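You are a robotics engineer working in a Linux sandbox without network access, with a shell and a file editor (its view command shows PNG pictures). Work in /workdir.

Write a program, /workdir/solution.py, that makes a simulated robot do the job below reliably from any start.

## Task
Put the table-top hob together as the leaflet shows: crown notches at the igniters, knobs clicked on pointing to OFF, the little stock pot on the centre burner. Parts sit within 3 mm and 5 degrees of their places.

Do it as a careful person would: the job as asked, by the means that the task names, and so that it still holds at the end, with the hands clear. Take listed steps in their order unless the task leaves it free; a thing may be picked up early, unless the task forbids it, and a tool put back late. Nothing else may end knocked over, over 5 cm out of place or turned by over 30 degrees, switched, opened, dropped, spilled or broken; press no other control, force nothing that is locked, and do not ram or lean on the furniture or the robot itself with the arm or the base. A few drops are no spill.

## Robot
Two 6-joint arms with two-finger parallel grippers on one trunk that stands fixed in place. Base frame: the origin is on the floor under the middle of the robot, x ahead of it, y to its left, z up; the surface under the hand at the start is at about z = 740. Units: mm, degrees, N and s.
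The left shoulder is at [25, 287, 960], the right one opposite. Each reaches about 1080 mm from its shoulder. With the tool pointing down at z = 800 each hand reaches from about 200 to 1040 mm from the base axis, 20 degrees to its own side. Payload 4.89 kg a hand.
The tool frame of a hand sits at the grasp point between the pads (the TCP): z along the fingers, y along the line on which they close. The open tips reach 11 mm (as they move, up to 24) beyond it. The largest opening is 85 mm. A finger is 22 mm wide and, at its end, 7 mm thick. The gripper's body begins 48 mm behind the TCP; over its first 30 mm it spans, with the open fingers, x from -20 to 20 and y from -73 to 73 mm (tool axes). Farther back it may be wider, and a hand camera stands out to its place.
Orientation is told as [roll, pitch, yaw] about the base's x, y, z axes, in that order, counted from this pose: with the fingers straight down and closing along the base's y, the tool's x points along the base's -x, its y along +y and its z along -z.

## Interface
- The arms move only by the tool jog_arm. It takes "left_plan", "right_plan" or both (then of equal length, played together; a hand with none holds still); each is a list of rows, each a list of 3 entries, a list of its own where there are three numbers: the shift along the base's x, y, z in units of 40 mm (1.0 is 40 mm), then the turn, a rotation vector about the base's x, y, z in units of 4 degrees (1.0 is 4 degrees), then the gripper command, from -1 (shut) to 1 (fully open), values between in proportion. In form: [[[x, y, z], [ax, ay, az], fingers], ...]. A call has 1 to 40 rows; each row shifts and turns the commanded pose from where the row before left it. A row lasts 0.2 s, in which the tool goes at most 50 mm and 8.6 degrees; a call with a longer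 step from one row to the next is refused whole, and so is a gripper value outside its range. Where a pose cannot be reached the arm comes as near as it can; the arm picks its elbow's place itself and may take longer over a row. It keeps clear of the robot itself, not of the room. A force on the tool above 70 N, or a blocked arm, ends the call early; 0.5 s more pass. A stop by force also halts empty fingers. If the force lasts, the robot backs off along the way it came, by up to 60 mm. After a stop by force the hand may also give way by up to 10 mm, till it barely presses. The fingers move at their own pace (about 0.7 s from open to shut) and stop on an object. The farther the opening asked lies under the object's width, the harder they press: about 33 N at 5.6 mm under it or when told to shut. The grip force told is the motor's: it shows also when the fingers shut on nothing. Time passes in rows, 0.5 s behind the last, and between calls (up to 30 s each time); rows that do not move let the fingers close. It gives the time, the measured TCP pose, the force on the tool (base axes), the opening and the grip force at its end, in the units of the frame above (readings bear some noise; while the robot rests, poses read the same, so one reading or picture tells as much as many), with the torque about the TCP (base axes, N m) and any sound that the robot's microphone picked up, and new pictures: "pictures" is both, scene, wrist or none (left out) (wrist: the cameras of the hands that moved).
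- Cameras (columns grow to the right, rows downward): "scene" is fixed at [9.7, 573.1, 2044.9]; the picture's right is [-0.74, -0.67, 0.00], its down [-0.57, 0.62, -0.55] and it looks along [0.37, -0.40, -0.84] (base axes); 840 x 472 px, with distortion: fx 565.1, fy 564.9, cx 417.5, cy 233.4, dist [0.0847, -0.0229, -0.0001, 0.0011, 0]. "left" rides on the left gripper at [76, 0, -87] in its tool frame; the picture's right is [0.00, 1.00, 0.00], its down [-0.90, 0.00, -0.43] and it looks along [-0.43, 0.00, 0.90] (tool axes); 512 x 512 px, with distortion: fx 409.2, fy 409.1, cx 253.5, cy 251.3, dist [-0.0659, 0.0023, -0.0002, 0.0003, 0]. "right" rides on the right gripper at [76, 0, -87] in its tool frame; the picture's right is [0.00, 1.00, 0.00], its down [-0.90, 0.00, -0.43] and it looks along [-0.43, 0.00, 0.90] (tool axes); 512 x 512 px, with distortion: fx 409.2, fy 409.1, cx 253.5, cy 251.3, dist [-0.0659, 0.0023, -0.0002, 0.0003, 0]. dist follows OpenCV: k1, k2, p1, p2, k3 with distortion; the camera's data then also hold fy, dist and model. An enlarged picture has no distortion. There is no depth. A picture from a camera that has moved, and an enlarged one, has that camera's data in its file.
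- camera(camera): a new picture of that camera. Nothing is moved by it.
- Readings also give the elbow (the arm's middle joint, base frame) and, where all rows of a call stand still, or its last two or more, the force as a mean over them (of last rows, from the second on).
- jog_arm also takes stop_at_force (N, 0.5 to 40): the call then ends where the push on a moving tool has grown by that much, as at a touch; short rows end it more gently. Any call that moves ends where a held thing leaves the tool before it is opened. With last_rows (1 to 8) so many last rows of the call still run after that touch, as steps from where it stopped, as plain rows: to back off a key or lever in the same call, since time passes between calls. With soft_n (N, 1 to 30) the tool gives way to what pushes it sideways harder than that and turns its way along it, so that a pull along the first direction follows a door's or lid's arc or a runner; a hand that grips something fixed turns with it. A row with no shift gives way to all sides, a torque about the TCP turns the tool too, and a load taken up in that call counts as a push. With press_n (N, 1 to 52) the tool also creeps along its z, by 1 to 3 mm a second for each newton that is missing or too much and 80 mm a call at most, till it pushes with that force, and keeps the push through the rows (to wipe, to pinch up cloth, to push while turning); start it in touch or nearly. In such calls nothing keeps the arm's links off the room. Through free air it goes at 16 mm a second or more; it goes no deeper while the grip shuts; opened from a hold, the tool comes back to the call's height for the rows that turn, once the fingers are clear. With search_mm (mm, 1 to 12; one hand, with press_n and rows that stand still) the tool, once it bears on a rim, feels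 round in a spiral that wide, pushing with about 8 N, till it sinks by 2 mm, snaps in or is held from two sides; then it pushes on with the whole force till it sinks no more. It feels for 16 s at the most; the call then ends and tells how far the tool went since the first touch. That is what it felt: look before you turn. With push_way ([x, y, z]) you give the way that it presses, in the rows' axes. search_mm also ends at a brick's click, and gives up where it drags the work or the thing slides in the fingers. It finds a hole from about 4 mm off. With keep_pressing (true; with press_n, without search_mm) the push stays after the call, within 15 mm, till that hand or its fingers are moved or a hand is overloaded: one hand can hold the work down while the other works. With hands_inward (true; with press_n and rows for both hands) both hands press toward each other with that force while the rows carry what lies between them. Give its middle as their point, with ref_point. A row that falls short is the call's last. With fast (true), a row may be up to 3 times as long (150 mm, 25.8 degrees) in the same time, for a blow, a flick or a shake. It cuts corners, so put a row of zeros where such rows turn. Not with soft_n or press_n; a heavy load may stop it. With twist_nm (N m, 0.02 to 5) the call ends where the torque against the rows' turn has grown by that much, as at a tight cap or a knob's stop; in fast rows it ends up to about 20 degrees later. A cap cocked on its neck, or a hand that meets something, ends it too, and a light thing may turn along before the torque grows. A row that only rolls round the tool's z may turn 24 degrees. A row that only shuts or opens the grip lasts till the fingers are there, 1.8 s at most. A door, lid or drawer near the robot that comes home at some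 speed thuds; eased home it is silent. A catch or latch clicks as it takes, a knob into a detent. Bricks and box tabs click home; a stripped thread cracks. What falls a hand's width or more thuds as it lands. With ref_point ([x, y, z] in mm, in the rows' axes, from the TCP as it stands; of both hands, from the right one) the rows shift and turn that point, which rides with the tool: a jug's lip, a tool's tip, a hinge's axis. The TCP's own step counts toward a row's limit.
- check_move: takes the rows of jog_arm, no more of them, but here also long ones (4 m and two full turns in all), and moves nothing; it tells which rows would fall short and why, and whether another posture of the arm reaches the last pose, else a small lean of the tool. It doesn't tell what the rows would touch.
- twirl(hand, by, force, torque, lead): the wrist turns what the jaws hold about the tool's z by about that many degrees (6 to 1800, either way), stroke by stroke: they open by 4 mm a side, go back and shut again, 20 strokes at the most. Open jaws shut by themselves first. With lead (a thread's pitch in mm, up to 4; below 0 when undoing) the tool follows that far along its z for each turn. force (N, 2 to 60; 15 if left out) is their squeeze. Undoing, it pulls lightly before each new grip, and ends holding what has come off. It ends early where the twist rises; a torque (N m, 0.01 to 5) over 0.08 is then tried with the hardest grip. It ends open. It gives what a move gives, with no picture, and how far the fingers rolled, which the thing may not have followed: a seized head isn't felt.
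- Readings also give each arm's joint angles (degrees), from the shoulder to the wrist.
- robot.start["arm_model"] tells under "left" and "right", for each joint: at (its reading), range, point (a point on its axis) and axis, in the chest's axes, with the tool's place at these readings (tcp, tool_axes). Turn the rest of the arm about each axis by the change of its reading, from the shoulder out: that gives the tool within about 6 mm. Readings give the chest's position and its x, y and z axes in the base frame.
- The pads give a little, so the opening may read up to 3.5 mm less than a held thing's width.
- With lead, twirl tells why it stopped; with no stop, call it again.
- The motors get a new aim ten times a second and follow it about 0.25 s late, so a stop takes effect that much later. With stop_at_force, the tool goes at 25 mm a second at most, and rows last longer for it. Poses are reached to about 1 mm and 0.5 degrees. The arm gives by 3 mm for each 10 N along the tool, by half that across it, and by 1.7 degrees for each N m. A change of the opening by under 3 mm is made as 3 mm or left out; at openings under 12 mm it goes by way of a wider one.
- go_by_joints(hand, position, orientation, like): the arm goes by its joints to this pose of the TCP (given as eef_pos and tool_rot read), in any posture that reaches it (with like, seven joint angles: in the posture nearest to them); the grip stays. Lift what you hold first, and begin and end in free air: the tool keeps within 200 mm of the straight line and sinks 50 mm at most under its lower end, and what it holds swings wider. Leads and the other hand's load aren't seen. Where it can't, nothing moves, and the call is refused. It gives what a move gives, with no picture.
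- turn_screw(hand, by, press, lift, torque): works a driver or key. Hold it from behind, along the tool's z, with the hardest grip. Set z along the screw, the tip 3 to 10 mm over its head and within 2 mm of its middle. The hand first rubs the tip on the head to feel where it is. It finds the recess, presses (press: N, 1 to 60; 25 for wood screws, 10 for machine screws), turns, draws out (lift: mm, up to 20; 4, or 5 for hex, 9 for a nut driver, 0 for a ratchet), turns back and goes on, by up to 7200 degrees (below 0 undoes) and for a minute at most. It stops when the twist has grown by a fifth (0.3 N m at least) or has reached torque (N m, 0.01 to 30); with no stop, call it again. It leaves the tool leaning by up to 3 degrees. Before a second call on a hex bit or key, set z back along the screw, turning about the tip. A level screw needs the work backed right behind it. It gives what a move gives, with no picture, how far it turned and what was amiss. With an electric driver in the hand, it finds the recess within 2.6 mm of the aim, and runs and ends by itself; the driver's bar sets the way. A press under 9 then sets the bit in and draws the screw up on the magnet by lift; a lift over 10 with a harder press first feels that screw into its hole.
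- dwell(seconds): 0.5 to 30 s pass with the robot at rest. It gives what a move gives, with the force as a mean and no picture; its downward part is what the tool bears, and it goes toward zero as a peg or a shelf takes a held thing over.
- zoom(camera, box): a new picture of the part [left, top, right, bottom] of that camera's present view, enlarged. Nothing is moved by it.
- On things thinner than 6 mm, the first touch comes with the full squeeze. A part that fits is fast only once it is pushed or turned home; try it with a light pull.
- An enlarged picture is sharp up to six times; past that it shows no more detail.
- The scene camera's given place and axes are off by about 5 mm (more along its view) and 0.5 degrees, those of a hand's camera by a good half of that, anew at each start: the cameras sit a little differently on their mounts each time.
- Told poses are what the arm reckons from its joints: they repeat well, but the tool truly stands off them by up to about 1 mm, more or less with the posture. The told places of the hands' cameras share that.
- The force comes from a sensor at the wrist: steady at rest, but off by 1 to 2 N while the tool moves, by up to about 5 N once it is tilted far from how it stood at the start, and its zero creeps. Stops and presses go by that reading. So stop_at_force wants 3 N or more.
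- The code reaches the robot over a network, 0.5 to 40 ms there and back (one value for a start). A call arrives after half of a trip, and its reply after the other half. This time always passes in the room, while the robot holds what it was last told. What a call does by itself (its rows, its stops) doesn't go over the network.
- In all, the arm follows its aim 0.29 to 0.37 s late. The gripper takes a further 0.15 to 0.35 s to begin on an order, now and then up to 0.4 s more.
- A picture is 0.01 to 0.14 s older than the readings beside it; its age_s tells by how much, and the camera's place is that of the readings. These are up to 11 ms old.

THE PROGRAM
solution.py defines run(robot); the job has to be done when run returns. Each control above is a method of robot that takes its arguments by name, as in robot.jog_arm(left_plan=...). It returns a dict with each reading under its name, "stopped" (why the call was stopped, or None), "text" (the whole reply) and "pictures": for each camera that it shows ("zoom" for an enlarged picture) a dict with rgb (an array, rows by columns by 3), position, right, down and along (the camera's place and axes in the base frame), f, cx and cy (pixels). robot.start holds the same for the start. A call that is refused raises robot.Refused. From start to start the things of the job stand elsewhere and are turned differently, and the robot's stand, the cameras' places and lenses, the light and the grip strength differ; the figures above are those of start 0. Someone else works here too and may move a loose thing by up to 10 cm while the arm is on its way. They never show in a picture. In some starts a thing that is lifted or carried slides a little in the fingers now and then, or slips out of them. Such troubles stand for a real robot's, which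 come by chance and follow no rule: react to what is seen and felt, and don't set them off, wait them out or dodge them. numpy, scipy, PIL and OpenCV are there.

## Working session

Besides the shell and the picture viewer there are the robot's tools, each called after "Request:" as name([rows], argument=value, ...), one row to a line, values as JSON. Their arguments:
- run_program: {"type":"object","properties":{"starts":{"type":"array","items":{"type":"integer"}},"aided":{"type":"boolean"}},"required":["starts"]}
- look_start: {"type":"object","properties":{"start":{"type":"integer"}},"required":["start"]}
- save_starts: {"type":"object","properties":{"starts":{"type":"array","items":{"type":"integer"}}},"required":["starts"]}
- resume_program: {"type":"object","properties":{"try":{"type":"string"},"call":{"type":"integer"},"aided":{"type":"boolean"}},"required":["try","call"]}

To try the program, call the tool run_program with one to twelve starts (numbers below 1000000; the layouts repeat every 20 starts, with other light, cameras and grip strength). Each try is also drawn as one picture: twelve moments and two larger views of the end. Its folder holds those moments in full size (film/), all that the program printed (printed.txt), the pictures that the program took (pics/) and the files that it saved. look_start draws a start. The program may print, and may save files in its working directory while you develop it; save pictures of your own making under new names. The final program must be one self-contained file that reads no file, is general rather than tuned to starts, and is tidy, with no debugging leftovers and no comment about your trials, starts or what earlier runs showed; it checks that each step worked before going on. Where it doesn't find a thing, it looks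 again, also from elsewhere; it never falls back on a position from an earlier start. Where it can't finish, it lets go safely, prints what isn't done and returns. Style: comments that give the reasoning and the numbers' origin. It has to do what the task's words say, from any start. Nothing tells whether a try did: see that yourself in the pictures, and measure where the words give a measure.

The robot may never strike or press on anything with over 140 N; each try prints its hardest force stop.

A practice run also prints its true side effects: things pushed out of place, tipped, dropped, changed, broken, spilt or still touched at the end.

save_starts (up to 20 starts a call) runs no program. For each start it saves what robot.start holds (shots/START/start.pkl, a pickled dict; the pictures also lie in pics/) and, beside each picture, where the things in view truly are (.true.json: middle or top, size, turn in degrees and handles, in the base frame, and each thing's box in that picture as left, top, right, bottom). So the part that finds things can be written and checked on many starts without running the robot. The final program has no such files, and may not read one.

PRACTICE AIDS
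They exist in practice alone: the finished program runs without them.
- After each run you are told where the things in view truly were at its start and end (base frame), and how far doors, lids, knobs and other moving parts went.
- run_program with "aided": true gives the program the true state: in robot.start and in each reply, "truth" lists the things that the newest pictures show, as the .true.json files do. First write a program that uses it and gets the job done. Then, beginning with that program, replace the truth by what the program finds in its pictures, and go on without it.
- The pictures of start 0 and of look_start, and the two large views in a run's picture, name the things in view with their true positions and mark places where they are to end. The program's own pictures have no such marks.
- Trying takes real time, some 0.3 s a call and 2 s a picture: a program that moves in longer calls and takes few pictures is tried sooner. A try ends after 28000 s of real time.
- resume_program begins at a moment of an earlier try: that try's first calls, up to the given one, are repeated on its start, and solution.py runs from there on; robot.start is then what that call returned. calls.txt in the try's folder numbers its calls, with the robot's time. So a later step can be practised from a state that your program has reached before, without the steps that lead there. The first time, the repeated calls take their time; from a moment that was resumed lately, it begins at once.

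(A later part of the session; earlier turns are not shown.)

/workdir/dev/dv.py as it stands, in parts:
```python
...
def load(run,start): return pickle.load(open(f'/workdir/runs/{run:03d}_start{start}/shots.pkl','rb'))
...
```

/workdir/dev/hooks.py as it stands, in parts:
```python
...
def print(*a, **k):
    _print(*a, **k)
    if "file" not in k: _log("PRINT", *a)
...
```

Request:
run_program(starts=[140,141,142,143,144,145,146,147])

```text
start 140: the program ran to its end; ended at 1102 s after 555 calls; force stops 0; side effects: none; picture: runs/032_start140/film.png
truly, at the start (base frame, mm): table-top hob middle [555.0, 20.0, 781.0], turned -90.0 degrees; small burner crown middle [668.0, -424.0, 758.0], turned 157.0 degrees; small burner cover middle [695.0, -313.0, 755.0], turned -90.0 degrees; medium burner crown middle [610.0, -313.0, 758.0], turned 140.0 degrees; medium burner cover middle [507.0, -533.0, 746.0], turned -50.0 degrees; big burner crown middle [479.0, 398.0, 758.0], turned 68.0 degrees; ring burner cover middle [615.0, 394.0, 755.0], turned -92.0 degrees; inner burner crown middle [710.0, 436.0, 758.0], turned -92.0 degrees; inner burner cover middle [866.0, 373.0, 746.0], turned -109.0 degrees; side grate middle [825.0, 217.0, 771.0], turned -90.0 degrees; ringed centre grate middle [825.0, -155.0, 771.0], turned -90.0 degrees; side grate middle [825.0, 42.0, 771.0], turned -90.0 degrees; knob bezel middle [523.0, -291.0, 753.0], turned -90.0 degrees; knob bezel middle [630.0, -535.0, 744.0], turned 173.0 degrees; knob bezel middle [398.0, -289.0, 750.0], turned -7.0 degrees; little stock pot middle [879.0, -409.0, 803.0], turned -93.0 degrees
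truly, at the end (base frame, mm): table-top hob middle [555.0, 20.0, 781.0], turned -90.0 degrees; small burner crown middle [588.0, 187.0, 816.0], turned -90.0 degrees; small burner cover middle [589.0, 188.0, 826.0], turned -90.0 degrees; medium burner crown middle [588.0, -146.0, 816.0], turned -90.0 degrees; medium burner cover middle [587.0, -146.0, 826.0], turned -21.0 degrees; big burner crown middle [588.0, 20.0, 816.0], turned -90.0 degrees; ring burner cover middle [589.0, 20.0, 826.0], turned -92.0 degrees; inner burner crown middle [589.0, 19.0, 821.0], turned -121.0 degrees; side grate middle [588.0, 186.0, 825.0], turned -90.0 degrees; ringed centre grate middle [588.0, 20.0, 825.0], turned -90.0 degrees; side grate middle [588.0, -147.0, 825.0], turned -90.0 degrees; knob bezel middle [443.0, 20.0, 807.0], turned -75.0 degrees; knob bezel middle [443.0, 187.0, 807.0], turned -172.0 degrees; knob bezel middle [443.0, -147.0, 807.0], turned -7.0 degrees; little stock pot middle [588.0, 20.0, 911.0], turned -90.0 degrees; brass control knob middle [443.0, -147.0, 827.0], turned -90.0 degrees
The hob is put together.

start 141: the program ran to its end; ended at 1286 s after 644 calls; force stops 0; side effects: none; picture: runs/032_start141/film.png
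truly, at the start (base frame, mm): table-top hob middle [555.0, 70.0, 781.0], turned -90.0 degrees; small burner crown middle [612.0, -409.0, 758.0], turned -173.0 degrees; small burner cover middle [695.0, -263.0, 755.0], turned -90.0 degrees; medium burner crown middle [610.0, -263.0, 758.0], turned 140.0 degrees; medium burner cover middle [734.0, -488.0, 746.0], turned -15.0 degrees; big burner crown middle [445.0, 447.0, 758.0], turned -176.0 degrees; ring burner cover middle [613.0, 440.0, 755.0], turned -90.0 degrees; inner burner crown middle [707.0, 485.0, 758.0], turned -90.0 degrees; inner burner cover middle [785.0, 589.0, 746.0], turned -94.0 degrees; side grate middle [825.0, 267.0, 771.0], turned -90.0 degrees; ringed centre grate middle [825.0, -105.0, 771.0], turned -90.0 degrees; side grate middle [825.0, 92.0, 771.0], turned -90.0 degrees; knob bezel middle [523.0, -241.0, 753.0], turned -90.0 degrees; knob bezel middle [523.0, -310.0, 753.0], turned -90.0 degrees; knob bezel middle [411.0, -380.0, 753.0], turned 84.0 degrees; little stock pot middle [878.0, -361.0, 803.0], turned -98.0 degrees
truly, at the end (base frame, mm): table-top hob middle [555.0, 70.0, 781.0], turned -90.0 degrees; small burner cover middle [588.0, 238.0, 826.0], turned -91.0 degrees; medium burner crown middle [588.0, -97.0, 816.0], turned -90.0 degrees; medium burner cover middle [588.0, -96.0, 826.0], turned 15.0 degrees; big burner crown middle [588.0, 70.0, 816.0], turned -90.0 degrees; ring burner cover middle [588.0, 70.0, 826.0], turned -112.0 degrees; inner burner crown middle [588.0, 71.0, 821.0], turned -90.0 degrees; side grate middle [589.0, 236.0, 825.0], turned -90.0 degrees; ringed centre grate middle [587.0, 71.0, 825.0], turned -90.0 degrees; side grate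 middle [589.0, -96.0, 825.0], turned -90.0 degrees; knob bezel middle [443.0, -97.0, 807.0], turned -75.0 degrees; knob bezel middle [443.0, 70.0, 807.0], turned -90.0 degrees; knob bezel middle [443.0, 237.0, 807.0], turned 100.0 degrees; little stock pot middle [588.0, 70.0, 911.0], turned -90.0 degrees; brass control knob middle [443.0, -97.0, 827.0], turned -91.0 degrees; brass control knob middle [443.0, 70.0, 827.0], turned -90.0 degrees
ring cover: stopped in row 19 (left hand): the held thing left the tool; the commanded pose is now the measured one
small cover: stopped in row 9 (right hand): the held thing left the tool; the commanded pose is now the measured one
The hob is put together.

start 142: the program ran to its end; ended at 1148 s after 568 calls; force stops 0; side effects: none; picture: runs/032_start142/film.png
truly, at the start (base frame, mm): table-top hob middle [605.0, 20.0, 781.0], turned -90.0 degrees; small burner crown middle [645.0, -413.0, 758.0], turned -103.0 degrees; small burner cover middle [745.0, -313.0, 755.0], turned -90.0 degrees; medium burner crown middle [660.0, -313.0, 758.0], turned 140.0 degrees; medium burner cover middle [745.0, -407.0, 755.0], turned -90.0 degrees; big burner crown middle [502.0, 364.0, 758.0], turned 38.0 degrees; ring burner cover middle [663.0, 390.0, 755.0], turned -90.0 degrees; inner burner crown middle [757.0, 435.0, 758.0], turned -90.0 degrees; inner burner cover middle [757.0, 350.0, 755.0], turned -90.0 degrees; side grate middle [875.0, 217.0, 771.0], turned -90.0 degrees; ringed centre grate middle [875.0, -155.0, 771.0], turned -90.0 degrees; side grate middle [875.0, 42.0, 771.0], turned -90.0 degrees; knob bezel middle [710.0, -530.0, 744.0], turned -89.0 degrees; knob bezel middle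 [646.0, -514.0, 744.0], turned 177.0 degrees; knob bezel middle [570.0, -543.0, 744.0], turned 27.0 degrees; little stock pot middle [906.0, -397.0, 803.0], turned -100.0 degrees
truly, at the end (base frame, mm): table-top hob middle [605.0, 20.0, 781.0], turned -90.0 degrees; small burner crown middle [639.0, 187.0, 816.0], turned -90.0 degrees; small burner cover middle [639.0, 186.0, 826.0], turned -90.0 degrees; big burner crown middle [638.0, 20.0, 816.0], turned -90.0 degrees; ring burner cover middle [638.0, 20.0, 826.0], turned -89.0 degrees; inner burner crown middle [638.0, 20.0, 821.0], turned -106.0 degrees; inner burner cover middle [638.0, 21.0, 831.0], turned -105.0 degrees; side grate middle [639.0, 187.0, 825.0], turned -90.0 degrees; ringed centre grate middle [639.0, 20.0, 825.0], turned -90.0 degrees; side grate middle [639.0, -146.0, 825.0], turned 90.0 degrees; knob bezel middle [493.0, 187.0, 807.0], turned -74.0 degrees; knob bezel middle [493.0, 21.0, 807.0], turned -167.0 degrees; little stock pot middle [639.0, 21.0, 911.0], turned -90.0 degrees; brass control knob middle [493.0, 187.0, 827.0], turned -89.0 degrees; brass control knob middle [493.0, 20.0, 827.0], turned -90.0 degrees
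The hob is put together.

start 143: the program ran to its end; ended at 1230 s after 614 calls; force stops 0; side effects: none; picture: runs/032_start143/film.png
truly, at the start (base frame, mm): table-top hob middle [655.0, 120.0, 781.0], turned -90.0 degrees; small burner crown middle [710.0, -307.0, 758.0], turned -20.0 degrees; small burner cover middle [795.0, -213.0, 755.0], turned -90.0 degrees; medium burner crown middle [710.0, -213.0, 758.0], turned 140.0 degrees; medium burner cover middle [786.0, -420.0, 746.0], turned 177.0 degrees; big burner crown middle [528.0, 492.0, 758.0], turned -104.0 degrees; ring burner cover middle [713.0, 490.0, 755.0], turned -90.0 degrees; inner burner crown middle [807.0, 535.0, 758.0], turned -90.0 degrees; inner burner cover middle [909.0, 528.0, 746.0], turned 133.0 degrees; side grate middle [925.0, 317.0, 771.0], turned -90.0 degrees; ringed centre grate middle [925.0, -55.0, 771.0], turned -90.0 degrees; side grate middle [925.0, 142.0, 771.0], turned -90.0 degrees; knob bezel middle [552.0, -342.0, 753.0], turned -84.0 degrees; knob bezel middle [807.0, -282.0, 753.0], turned -107.0 degrees; knob bezel middle [587.0, -438.0, 744.0], turned -94.0 degrees; little stock pot middle [958.0, -308.0, 803.0], turned -76.0 degrees
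truly, at the end (base frame, mm): table-top hob middle [655.0, 120.0, 781.0], turned -90.0 degrees; medium burner crown middle [688.0, -47.0, 816.0], turned -90.0 degrees; medium burner cover middle [688.0, -48.0, 826.0], turned -169.0 degrees; big burner crown middle [688.0, 120.0, 816.0], turned -90.0 degrees; ring burner cover middle [688.0, 119.0, 826.0], turned -89.0 degrees; inner burner cover middle [689.0, 119.0, 831.0], turned 118.0 degrees; side grate middle [689.0, 288.0, 825.0], turned -90.0 degrees; ringed centre grate middle [689.0, 120.0, 825.0], turned -90.0 degrees; side grate middle [689.0, -47.0, 825.0], turned 90.0 degrees; knob bezel middle [543.0, -48.0, 807.0], turned -84.0 degrees; knob bezel middle [543.0, 120.0, 807.0], turned -92.0 degrees; knob bezel middle [544.0, 287.0, 807.0], turned -76.0 degrees; little stock pot middle [689.0, 120.0, 911.0], turned -90.0 degrees; brass control knob middle [543.0, 120.0, 827.0], turned -90.0 degrees; brass control knob middle [543.0, 287.0, 827.0], turned -90.0 degrees; brass control knob middle [543.0, -47.0, 827.0], turned -90.0 degrees
medium crown: the grip isn't of the right width
The hob is put together.

start 144: the program ran to its end; ended at 1126 s after 579 calls; force stops 0; side effects: none; picture: runs/032_start144/film.png
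truly, at the start (base frame, mm): table-top hob middle [605.0, 170.0, 781.0], turned -90.0 degrees; small burner crown middle [719.0, -348.0, 749.0], turned 109.0 degrees; small burner cover middle [748.0, -176.0, 755.0], turned 11.0 degrees; medium burner crown middle [660.0, -163.0, 758.0], turned 140.0 degrees; medium burner cover middle [745.0, -257.0, 755.0], turned -90.0 degrees; big burner crown middle [480.0, 546.0, 758.0], turned -164.0 degrees; ring burner cover middle [663.0, 540.0, 755.0], turned -90.0 degrees; inner burner crown middle [757.0, 585.0, 758.0], turned -90.0 degrees; inner burner cover middle [562.0, 680.0, 746.0], turned -24.0 degrees; side grate middle [875.0, 367.0, 771.0], turned -90.0 degrees; ringed centre grate middle [875.0, -5.0, 771.0], turned -90.0 degrees; side grate middle [875.0, 192.0, 771.0], turned -90.0 degrees; knob bezel middle [573.0, -141.0, 753.0], turned -90.0 degrees; knob bezel middle [654.0, -261.0, 753.0], turned 76.0 degrees; knob bezel middle [631.0, -341.0, 744.0], turned 157.0 degrees; little stock pot middle [915.0, -240.0, 803.0], turned -89.0 degrees
truly, at the end (base frame, mm): table-top hob middle [605.0, 170.0, 781.0], turned -90.0 degrees; small burner crown middle [638.0, 337.0, 816.0], turned -90.0 degrees; small burner cover middle [638.0, 337.0, 826.0], turned 27.0 degrees; big burner crown middle [638.0, 170.0, 816.0], turned -89.0 degrees; ring burner cover middle [638.0, 170.0, 826.0], turned -90.0 degrees; inner burner crown middle [637.0, 170.0, 821.0], turned -89.0 degrees; side grate middle [638.0, 3.0, 825.0], turned -90.0 degrees; ringed centre grate middle [639.0, 170.0, 825.0], turned -90.0 degrees; side grate middle [639.0, 338.0, 825.0], turned -90.0 degrees; knob bezel middle [493.0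, 3.0, 807.0], turned -90.0 degrees; knob bezel middle [493.0, 170.0, 807.0], turned 91.0 degrees; knob bezel middle [493.0, 337.0, 807.0], turned 157.0 degrees; little stock pot middle [639.0, 170.0, 911.0], turned -90.0 degrees; brass control knob middle [493.0, 170.0, 827.0], turned -90.0 degrees; brass control knob middle [493.0, 3.0, 827.0], turned -90.0 degrees; brass control knob middle [493.0, 337.0, 827.0], turned -90.0 degrees
The hob is put together.

start 145: the program ran to its end; ended at 5633 s after 1551 calls; force stops 0; side effects: hob knob medium on the floor; picture: runs/032_start145/film.png
truly, at the start (base frame, mm): table-top hob middle [555.0, 70.0, 781.0], turned -90.0 degrees; small burner crown middle [610.0, -357.0, 758.0], turned -20.0 degrees; small burner cover middle [657.0, -457.0, 746.0], turned -2.0 degrees; medium burner crown middle [610.0, -263.0, 758.0], turned 140.0 degrees; medium burner cover middle [559.0, -491.0, 746.0], turned 20.0 degrees; big burner crown middle [470.0, 464.0, 758.0], turned 166.0 degrees; ring burner cover middle [613.0, 440.0, 755.0], turned -90.0 degrees; inner burner crown middle [707.0, 485.0, 758.0], turned -90.0 degrees; inner burner cover middle [707.0, 400.0, 755.0], turned -90.0 degrees; side grate middle [825.0, 267.0, 771.0], turned -90.0 degrees; ringed centre grate middle [825.0, -105.0, 771.0], turned -90.0 degrees; side grate middle [825.0, 92.0, 771.0], turned -90.0 degrees; knob bezel middle [523.0, -241.0, 753.0], turned -90.0 degrees; knob bezel middle [523.0, -310.0, 753.0], turned -90.0 degrees; knob bezel middle [523.0, -379.0, 753.0], turned -90.0 degrees; little stock pot middle [842.0, -348.0, 803.0], turned -93.0 degrees
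truly, at the end (base frame, mm): table-top hob middle [555.0, 70.0, 781.0], turned -90.0 degrees; small burner crown middle [589.0, 237.0, 816.0], turned -90.0 degrees; small burner cover middle [589.0, 237.0, 826.0], turned -2.0 degrees; medium burner crown middle [588.0, -96.0, 816.0], turned -88.0 degrees; medium burner cover middle [588.0, -97.0, 826.0], turned 24.0 degrees; big burner crown middle [588.0, 70.0, 816.0], turned -90.0 degrees; ring burner cover middle [589.0, 70.0, 826.0], turned -90.0 degrees; inner burner crown middle [588.0, 70.0, 821.0], turned -105.0 degrees; inner burner cover middle [589.0, 70.0, 831.0], turned -105.0 degrees; side grate middle [587.0, 236.0, 825.0], turned -90.0 degrees; ringed centre grate middle [589.0, 71.0, 825.0], turned -90.0 degrees; side grate middle [588.0, -98.0, 825.0], turned -90.0 degrees; knob bezel middle [443.0, 237.0, 807.0], turned -90.0 degrees; knob bezel middle [443.0, 70.0, 807.0], turned -75.0 degrees; knob bezel middle [443.0, -97.0, 807.0], turned -75.0 degrees; little stock pot middle [842.0, -348.0, 803.0], turned -93.0 degrees
medium cover: the grip isn't of the right width
left knob: stopped in row 4 (right hand): the held thing left the tool; the commanded pose is now the measured one
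middle knob: stopped in row 7 (left hand): the held thing left the tool; the commanded pose is now the measured one
right knob: it is nowhere to be seen
Not done: right knob, pot

start 146: the program ran to its end; ended at 1274 s after 620 calls; force stops 0; side effects: none; picture: runs/032_start146/film.png
truly, at the start (base frame, mm): table-top hob middle [705.0, 120.0, 781.0], turned -90.0 degrees; small burner crown middle [760.0, -307.0, 758.0], turned -20.0 degrees; small burner cover middle [845.0, -213.0, 755.0], turned -90.0 degrees; medium burner crown middle [760.0, -213.0, 758.0], turned 140.0 degrees; medium burner cover middle [845.0, -307.0, 755.0], turned -90.0 degrees; big burner crown middle [627.0, 490.0, 758.0], turned 70.0 degrees; ring burner cover middle [763.0, 490.0, 755.0], turned -90.0 degrees; inner burner crown middle [857.0, 535.0, 758.0], turned -90.0 degrees; inner burner cover middle [857.0, 450.0, 755.0], turned -90.0 degrees; side grate middle [975.0, 317.0, 771.0], turned -90.0 degrees; ringed centre grate middle [975.0, -55.0, 771.0], turned -90.0 degrees; side grate middle [975.0, 142.0, 771.0], turned -90.0 degrees; knob bezel middle [657.0, -424.0, 744.0], turned -33.0 degrees; knob bezel middle [672.0, -208.0, 753.0], turned -15.0 degrees; knob bezel middle [673.0, -329.0, 753.0], turned -90.0 degrees; little stock pot middle [1005.0, -293.0, 803.0], turned -90.0 degrees
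truly, at the end (base frame, mm): table-top hob middle [705.0, 120.0, 781.0], turned -90.0 degrees; small burner crown middle [739.0, 287.0, 816.0], turned -90.0 degrees; small burner cover middle [739.0, 287.0, 826.0], turned -75.0 degrees; medium burner crown middle [738.0, -47.0, 816.0], turned -90.0 degrees; medium burner cover middle [738.0, -48.0, 826.0], turned -90.0 degrees; big burner crown middle [738.0, 120.0, 816.0], turned -90.0 degrees; ring burner cover middle [738.0, 120.0, 826.0], turned -89.0 degrees; inner burner crown middle [739.0, 120.0, 821.0], turned -90.0 degrees; inner burner cover middle [738.0, 119.0, 831.0], turned -90.0 degrees; side grate middle [738.0, 288.0, 825.0], turned -90.0 degrees; ringed centre grate middle [739.0, 120.0, 825.0], turned -90.0 degrees; side grate middle [739.0, -46.0, 825.0], turned -90.0 degrees; knob bezel middle [593.0, 287.0, 807.0], turned -18.0 degrees; knob bezel middle [593.0, 120.0, 807.0], turned 0.0 degrees; knob bezel middle [594.0, -47.0, 807.0], turned -75.0 degrees; little stock pot middle [738.0, 120.0, 911.0], turned -90.0 degrees
middle knob: the grip isn't of the right width
The hob is put together.

start 147: the program ran to its end; ended at 1302 s after 688 calls; force stops 0; side effects: none; picture: runs/032_start147/film.png
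truly, at the start (base frame, mm): table-top hob middle [605.0, -30.0, 781.0], turned -90.0 degrees; small burner crown middle [658.0, -480.0, 758.0], turned -43.0 degrees; small burner cover middle [745.0, -363.0, 755.0], turned -90.0 degrees; medium burner crown middle [660.0, -363.0, 758.0], turned 140.0 degrees; medium burner cover middle [751.0, -488.0, 755.0], turned -54.0 degrees; big burner crown middle [482.0, 360.0, 758.0], turned -165.0 degrees; ring burner cover middle [663.0, 340.0, 755.0], turned -90.0 degrees; inner burner crown middle [757.0, 385.0, 758.0], turned -90.0 degrees; inner burner cover middle [955.0, 334.0, 746.0], turned -135.0 degrees; side grate middle [875.0, 167.0, 771.0], turned -90.0 degrees; ringed centre grate middle [875.0, -205.0, 771.0], turned -90.0 degrees; side grate middle [875.0, -8.0, 771.0], turned -90.0 degrees; knob bezel middle [573.0, -341.0, 753.0], turned -90.0 degrees; knob bezel middle [599.0, -582.0, 744.0], turned -10.0 degrees; knob bezel middle [512.0, -582.0, 744.0], turned -10.0 degrees; little stock pot middle [925.0, -453.0, 803.0], turned -90.0 degrees
truly, at the end (base frame, mm): table-top hob middle [605.0, -30.0, 781.0], turned -90.0 degrees; small burner crown middle [638.0, 138.0, 816.0], turned -90.0 degrees; small burner cover middle [638.0, 138.0, 826.0], turned -90.0 degrees; medium burner crown middle [638.0, -197.0, 816.0], turned -90.0 degrees; medium burner cover middle [638.0, -197.0, 826.0], turned -54.0 degrees; big burner crown middle [638.0, -30.0, 816.0], turned -90.0 degrees; ring burner cover middle [639.0, -30.0, 826.0], turned -120.0 degrees; inner burner crown middle [639.0, -30.0, 821.0], turned -119.0 degrees; inner burner cover middle [639.0, -29.0, 831.0], turned -127.0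 degrees; side grate middle [639.0, 136.0, 825.0], turned -90.0 degrees; ringed centre grate middle [637.0, -29.0, 825.0], turned -90.0 degrees; side grate middle [639.0, -196.0, 825.0], turned -90.0 degrees; knob bezel middle [493.0, -197.0, 807.0], turned -104.0 degrees; knob bezel middle [493.0, -30.0, 807.0], turned 22.0 degrees; knob bezel middle [493.0, 137.0, 807.0], turned 6.0 degrees; little stock pot middle [639.0, -28.0, 911.0], turned -92.0 degrees
inner crown: the grip isn't of the right width
inner cover: stopped in row 32 (left hand): the held thing left the tool; the commanded pose is now the measured one
left bezel: stopped in row 6 (right hand): the held thing left the tool; the commanded pose is now the measured one
The hob is put together.
```

```bash
cd /workdir && grep -c "right width" runs/029*/printed.txt runs/030*/printed.txt runs/031*/printed.txt | tr '\n' ' '; echo; ls runs/032_start145 | head; head -5 runs/032_start143/calls.txt; wc -l runs/032_start143/calls.txt
```

```text
runs/029_start80/printed.txt:1 runs/029_start81/printed.txt:0 runs/029_start84/printed.txt:0 runs/029_start85/printed.txt:1 runs/029_start86/printed.txt:0 runs/029_start87/printed.txt:0 runs/029_start91/printed.txt:0 runs/029_start92/printed.txt:0 runs/029_start95/printed.txt:0 runs/029_start96/printed.txt:0 runs/029_start97/printed.txt:1 runs/029_start99/printed.txt:1 runs/030_start100/printed.txt:1 runs/030_start102/printed.txt:0 runs/030_start103/printed.txt:0 runs/030_start106/printed.txt:0 runs/030_start108/printed.txt:0 runs/030_start109/printed.txt:0 runs/030_start110/printed.txt:0 runs/030_start111/printed.txt:1 runs/030_start112/printed.txt:0 runs/030_start113/printed.txt:0 runs/030_start114/printed.txt:1 runs/030_start115/printed.txt:1 runs/031_start120/printed.txt:8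 runs/031_start121/printed.txt:0 runs/031_start124/printed.txt:0 runs/031_start125/printed.txt:0 runs/031_start126/printed.txt:0 runs/031_start127/printed.txt:0 runs/031_start132/printed.txt:1 runs/031_start133/printed.txt:0 runs/031_start135/printed.txt:0 runs/031_start137/printed.txt:1 
calls.txt
film
film.png
pics
printed.txt
solution.py
1 3.5 s jog_arm
2 5.8 s jog_arm
3 5.8 s zoom
4 8.8 s jog_arm
5 8.8 s zoom
614 runs/032_start143/calls.txt
```

View /workdir/runs/032_start145/film.png

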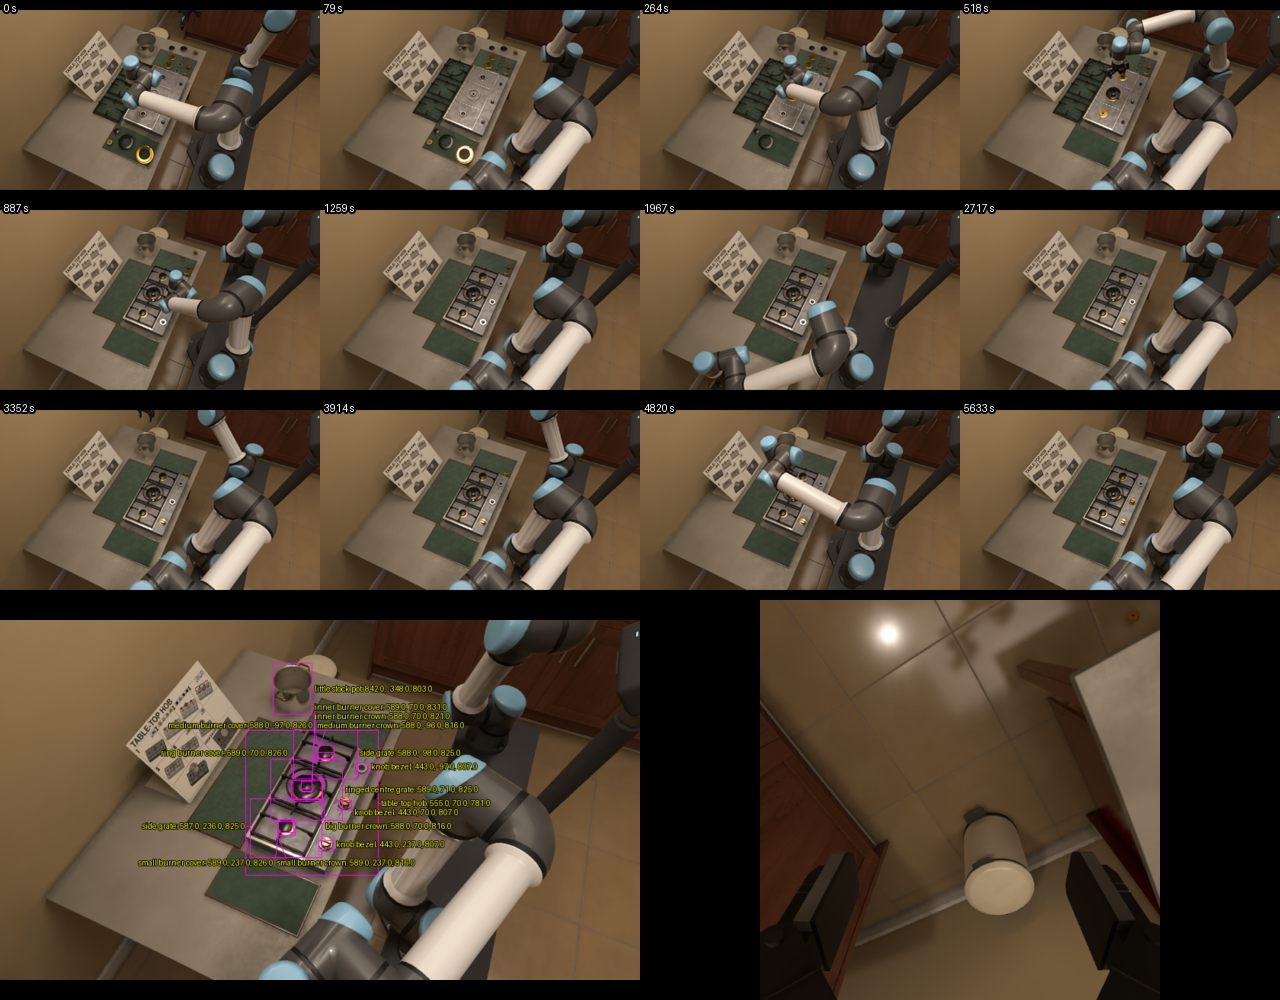

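```bash
cd /workdir && cat runs/032_start145/printed.txt; awk '{print}' runs/032_start145/calls.txt | sed -n 480,580p | tr '\n' ';'; ls runs/032_start145/pics | wc -l; ls runs/032_start145/pics | head -8; ls runs/032_start145/film
```

```text
medium cover: the grip isn't of the right width
left knob: stopped in row 4 (right hand): the held thing left the tool; the commanded pose is now the measured one
middle knob: stopped in row 7 (left hand): the held thing left the tool; the commanded pose is now the measured one
right knob: it is nowhere to be seen
Not done: right knob, pot
480 913.3 s jog_arm;481 915.3 s jog_arm;482 917.0 s jog_arm;483 919.0 s jog_arm;484 919.0 s zoom;485 925.8 s jog_arm;486 927.4 s jog_arm;487 927.4 s zoom;488 927.5 s zoom;489 929.0 s jog_arm;490 930.8 s jog_arm;491 932.4 s jog_arm;492 934.0 s jog_arm;493 936.5 s jog_arm;494 938.1 s jog_arm;495 940.3 s jog_arm;496 942.2 s jog_arm;497 942.2 s zoom;498 947.5 s jog_arm;499 947.5 s zoom;500 953.7 s jog_arm;501 953.7 s zoom;502 957.0 s jog_arm;503 959.0 s jog_arm;504 960.4 s jog_arm;505 962.5 s jog_arm;506 962.5 s zoom;507 964.9 s jog_arm;508 966.3 s jog_arm;509 968.6 s jog_arm;510 972.6 s jog_arm;511 972.6 s zoom;512 974.7 s jog_arm;513 974.7 s zoom;514 978.2 s jog_arm;515 978.2 s zoom;516 981.4 s jog_arm;517 981.4 s zoom;518 985.3 s jog_arm;519 985.3 s zoom;520 988.4 s jog_arm;521 988.4 s zoom;522 999.5 s jog_arm;523 999.5 s zoom;524 999.7 s zoom;525 999.7 s zoom;526 999.7 s zoom;527 1005.0 s jog_arm;528 1005.0 s zoom;529 1017.9 s zoom;530 1030.1 s zoom;531 1047.8 s jog_arm;532 1050.9 s jog_arm;533 1050.9 s zoom;534 1051.2 s zoom;535 1051.2 s zoom;536 1051.3 s zoom;537 1055.5 s jog_arm;538 1055.5 s zoom;539 1068.5 s zoom;540 1080.5 s zoom;541 1095.8 s jog_arm;542 1095.8 s zoom;543 1096.0 s zoom;544 1101.3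 s jog_arm;545 1101.3 s zoom;546 1118.7 s jog_arm;547 1118.7 s zoom;548 1119.0 s zoom;549 1119.0 s zoom;550 1119.0 s zoom;551 1124.3 s jog_arm;552 1124.3 s zoom;553 1136.2 s zoom;554 1148.4 s zoom;555 1165.0 s jog_arm;556 1169.7 s jog_arm;557 1169.7 s zoom;558 1170.0 s zoom;559 1170.0 s zoom;560 1170.0 s zoom;561 1173.9 s jog_arm;562 1173.9 s zoom;563 1185.9 s zoom;564 1198.1 s zoom;565 1213.0 s jog_arm;566 1213.0 s zoom;567 1213.3 s zoom;568 1213.4 s zoom;569 1213.4 s zoom;570 1218.7 s jog_arm;571 1218.7 s zoom;572 1231.2 s zoom;573 1243.0 s zoom;574 1259.5 s jog_arm;575 1263.3 s jog_arm;576 1263.3 s zoom;577 1263.8 s zoom;578 1263.8 s zoom;579 1263.8 s zoom;580 1269.1 s jog_arm;1936
000_left.json
000_left.png
000_right.json
000_right.png
000_scene.json
000_scene.png
004_zoom.json
004_zoom.png
00_0s.png
01_79s.png
02_264s.png
03_518s.png
04_887s.png
05_1259s.png
06_1967s.png
07_2717s.png
08_3352s.png
09_3914s.png
10_4820s.png
11_5633s.png
```

```bash
cd /workdir && ls runs/032_start145/pics | grep png | awk -F_ '$1>=495 && $1<=545' | tr '\n' ' '; cat runs/032_start145/pics/507_zoom.json | head -40 | tr -d '\n '; cat dev/dv.py | head -60
```

```text
500_zoom.png 502_zoom.png 505_zoom.png 510_zoom.png 513_zoom.png 514_zoom.png 524_zoom.png 526_zoom.png 529_zoom.png 534_zoom.png 537_zoom.png 538_zoom.png import sys,glob,pickle,os,json
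exec(''.join(open(f).read() for f in sorted(glob.glob('/workdir/src/*.py'))))
from scipy.optimize import least_squares
np.set_printoptions(precision=2,suppress=True,linewidth=160)
def shots(run): return pickle.load(open(glob.glob(f'/workdir/runs/{run:03d}_*/shots.pkl')[0],'rb'))
def draw(view, items, k=1, gamma=0.7):
    im=(255*np.minimum(view.rgb/255,1)**gamma).astype(np.uint8)[...,::-1].copy()
    im=cv2.resize(im,None,fx=k,fy=k,interpolation=cv2.INTER_CUBIC)
    im[cv2.resize(view.blocked,None,fx=k,fy=k,interpolation=cv2.INTER_NEAREST)>0]//=2
    for shape,where in items:
        i,p,n=view.edges_of(shape,where)
        if not len(i): continue
        o,s=view.crossings(p,n,3); hit=(s*(np.abs(o)<1.3)).max(1)
        for q,h in zip(p,hit):
            cv2.circle(im,tuple(np.round(((q+.5)*k-.5)*8).astype(int)),8,(0,255,0) if h>.4 else (255,0,255),-1,cv2.LINE_AA,3)
    return im
def tile(ims,cols,name,size=None):
    if size: ims=[cv2.resize(i,None,fx=size/max(i.shape[:2]),fy=size/max(i.shape[:2]),interpolation=cv2.INTER_AREA) for i in ims]
    H=max(i.shape[0] for i in ims);W=max(i.shape[1] for i in ims)
    ims=[cv2.copyMakeBorder(i,0,H-i.shape[0],0,W-i.shape[1],0) for i in ims]
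    while len(ims)%cols: ims.append(ims[0]*0)
    cv2.imwrite(name,np.vstack([np.hstack(ims[i:i+cols]) for i in range(0,len(ims),cols)]))
def locate(shape,where,view,r=6,zs=(0,),step=0.7):
    sh=grid(span(r,step),span(r,step),zs); sc=scan(shape,view,[where],sh,step)[0]
    return shifted(where,sh[sc.argmax()])
def bundle(build, x0, prior, groups, sig=(3,2,1.5,1,1,0.8)):
    """build(x)-> list per view of (view, shape, where, camera pose)"""
    x=np.array(x0,float)
    for s in sig:
        obs=[]
        for v,sh,w,cam in build(x):
            v.pose=cam
            i,p,n=v.edges_of(sh,w); o,st=v.crossings(p,n,3*s+1)
            wt=st*np.exp(-.5*(o/s)**2); wt/=wt.sum(1,keepdims=True)+.15
            obs.append((i,p,n,(wt*o).sum(1)/(wt.sum(1)+1e-9),np.sqrt(wt.sum(1))))
        def res(x):
            r=[(((v.project(apply(w,sh.points[i]),cam)-p)*n).sum(1)-o)*wt for (v,sh,w,cam),(i,p,n,o,wt) in zip(build(x),obs)]
            return np.concatenate(r+[(x-x0)/prior])
        r0=res(x); J=np.array([(res(x+1e-3*e)-r0)/1e-3 for e in np.eye(len(x))]).T
        x=x-np.linalg.lstsq(J,r0,rcond=None)[0]
    return x, np.sqrt(np.mean(res(x)**2)), np.sqrt(np.diag(np.linalg.inv(J.T@J)))
def load(run,start): return pickle.load(open(f'/workdir/runs/{run:03d}_start{start}/shots.pkl','rb'))
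def VV(S,k):
    p=S[k]; return View(p,S['mount_'+p['hand']],p['blocked'].copy())
SETS=[(8,0),(8,12)]+[(9,s) for s in (21,23,26,28,30,33,38,39)]
def plane(v,W,o,eu,ev,ur,vr,k,tick=5):
    """rectify onto plane; u to the right, v up"""
    us=np.arange(ur[0],ur[1],1/k); vs=np.arange(vr[1],vr[0],-1/k)
    P=np.array(o,float)+us[None,:,None]*np.array(eu,float)+vs[:,None,None]*np.array(ev,float)
    im=cv2.remap(v.rgb,v.project(apply(W,P)).astype(np.float32),None,cv2.INTER_LINEAR); im=(255*(im/255)**.6).astype(np.uint8)[...,::-1].copy(); ov=im.copy()
    if not tick: return im
    for t in np.arange(np.ceil(ur[0]/tick)*tick,ur[1],tick):
        c=int(round((t-ur[0])*k)); cv2.line(ov,(c,0),(c,9999),(255,255,0),1); cv2.putText(im,f'{t:.0f}',(c+1,len(vs)-3),0,.33,(0,0,255),1)
    for t in np.arange(np.ceil(vr[0]/tick)*tick,vr[1],tick):
        c=int(round((vr[1]-t)*k)); cv2.line(ov,(0,c),(9999,c),(255,255,0),1); cv2.putText(im,f'{t:.0f}',(1,c-2),0,.33,(0,0,255),1)
    return cv2.addWeighted(im,.8,ov,.2,0)
import re
TRUTH={}
for l in open('/workdir/all_truth.txt'):
    if l.startswith('=='): _s=int(l.split()[1]); TRUTH[_s]=[]; continuecat: runs/032_start145/pics/507_zoom.json: No such file or directory
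```

```bash
cd /workdir && cat runs/032_start145/pics/510_zoom.json | tr -d '\n '; echo; python - <<'E'
import glob,json,re
fs=sorted(glob.glob('runs/032_start145/pics/*_zoom.json'),key=lambda f:int(re.findall(r'(\d+)_zoom',f)[0]))
calls=[l.split() for l in open('runs/032_start145/calls.txt')]
z=[c for c in calls if c[3]=='zoom']
print(len(fs),len(z))
for f,c in zip(fs,z):
    if 495<=int(c[0])<=535:
        j=json.load(open(f)); print(f[-13:],c[0],c[1],j.get('position'),j.get('along'))
E
```

```text
{"position":[468.4,-257.3,889.0],"right":[0.7033,0.7109,0.0017],"down":[0.6429,-0.637,0.4253],"along":[0.3034,-0.2981,-0.905],"f":605.5,"cx":255.3,"cy":150.5,"age_s":0.044}
965 965
548_zoom.json 497 942.2 [399.5, -113.1, 1063.8] [0.162, 0.062, -0.9848]
550_zoom.json 499 947.5 [546.2, -135.7, 1043.6] [-0.3988, 0.1422, -0.9059]
552_zoom.json 501 953.7 [375.8, -468.6, 930.4] [0.4228, -0.0867, -0.9021]
557_zoom.json 506 962.5 [374.8, -468.0, 900.6] [0.424, -0.1012, -0.9]
562_zoom.json 511 972.6 [386.9, 119.9, 1089.4] [0.4558, 0.2095, -0.8651]
564_zoom.json 513 974.7 [307.7, 29.5, 1036.5] [0.6952, 0.1256, -0.7078]
566_zoom.json 515 978.2 [442.8, 204.9, 1088.7] [0.2846, -0.4101, -0.8665]
568_zoom.json 517 981.4 [479.6, -69.4, 1128.7] [0.1714, 0.0025, -0.9852]
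571_zoom.json 519 985.3 [520.4, -218.6, 1073.3] [0.0489, 0.5686, -0.8212]
573_zoom.json 521 988.4 [624.5, -2.4, 1113.3] [-0.2653, 0.2177, -0.9392]
575_zoom.json 523 999.5 [380.1, -436.3, 1222.5] [0.1649, -0.0631, -0.9843]
576_zoom.json 524 999.7 [380.1, -436.3, 1222.5] [0.1648, -0.0633, -0.9843]
577_zoom.json 525 999.7 [380.1, -436.3, 1222.5] [0.1648, -0.0633, -0.9843]
578_zoom.json 526 999.7 [380.1, -436.3, 1222.5] [0.1648, -0.0633, -0.9843]
580_zoom.json 528 1005.0 [616.5, -400.4, 1190.2] [-0.3973, -0.143, -0.9065]
581_zoom.json 529 1017.9 [616.5, -400.3, 1190.1] [-0.3973, -0.1432, -0.9065]
582_zoom.json 530 1030.1 [616.5, -400.3, 1190.1] [-0.3973, -0.1432, -0.9065]
586_zoom.json 533 1050.9 [517.6, 444.5, 1161.3] [0.1635, 0.0596, -0.9848]
587_zoom.json 534 1051.2 [517.5, 444.6, 1161.4] [0.164, 0.0593, -0.9847]
588_zoom.json 535 1051.2 [517.5, 444.6, 1161.4] [0.164, 0.0593, -0.9847]
```

```bash
cd /workdir && python - <<'E'
import cv2,numpy as np
ims=[cv2.resize(cv2.imread(f'runs/032_start145/pics/{n}_zoom.png'),(420,420)) for n in (552,557,575,576,577,578)]
cv2.imwrite('/tmp/a.png',np.vstack([np.hstack(ims[:3]),np.hstack(ims[3:])]))
E
```

```text
(no output)
```

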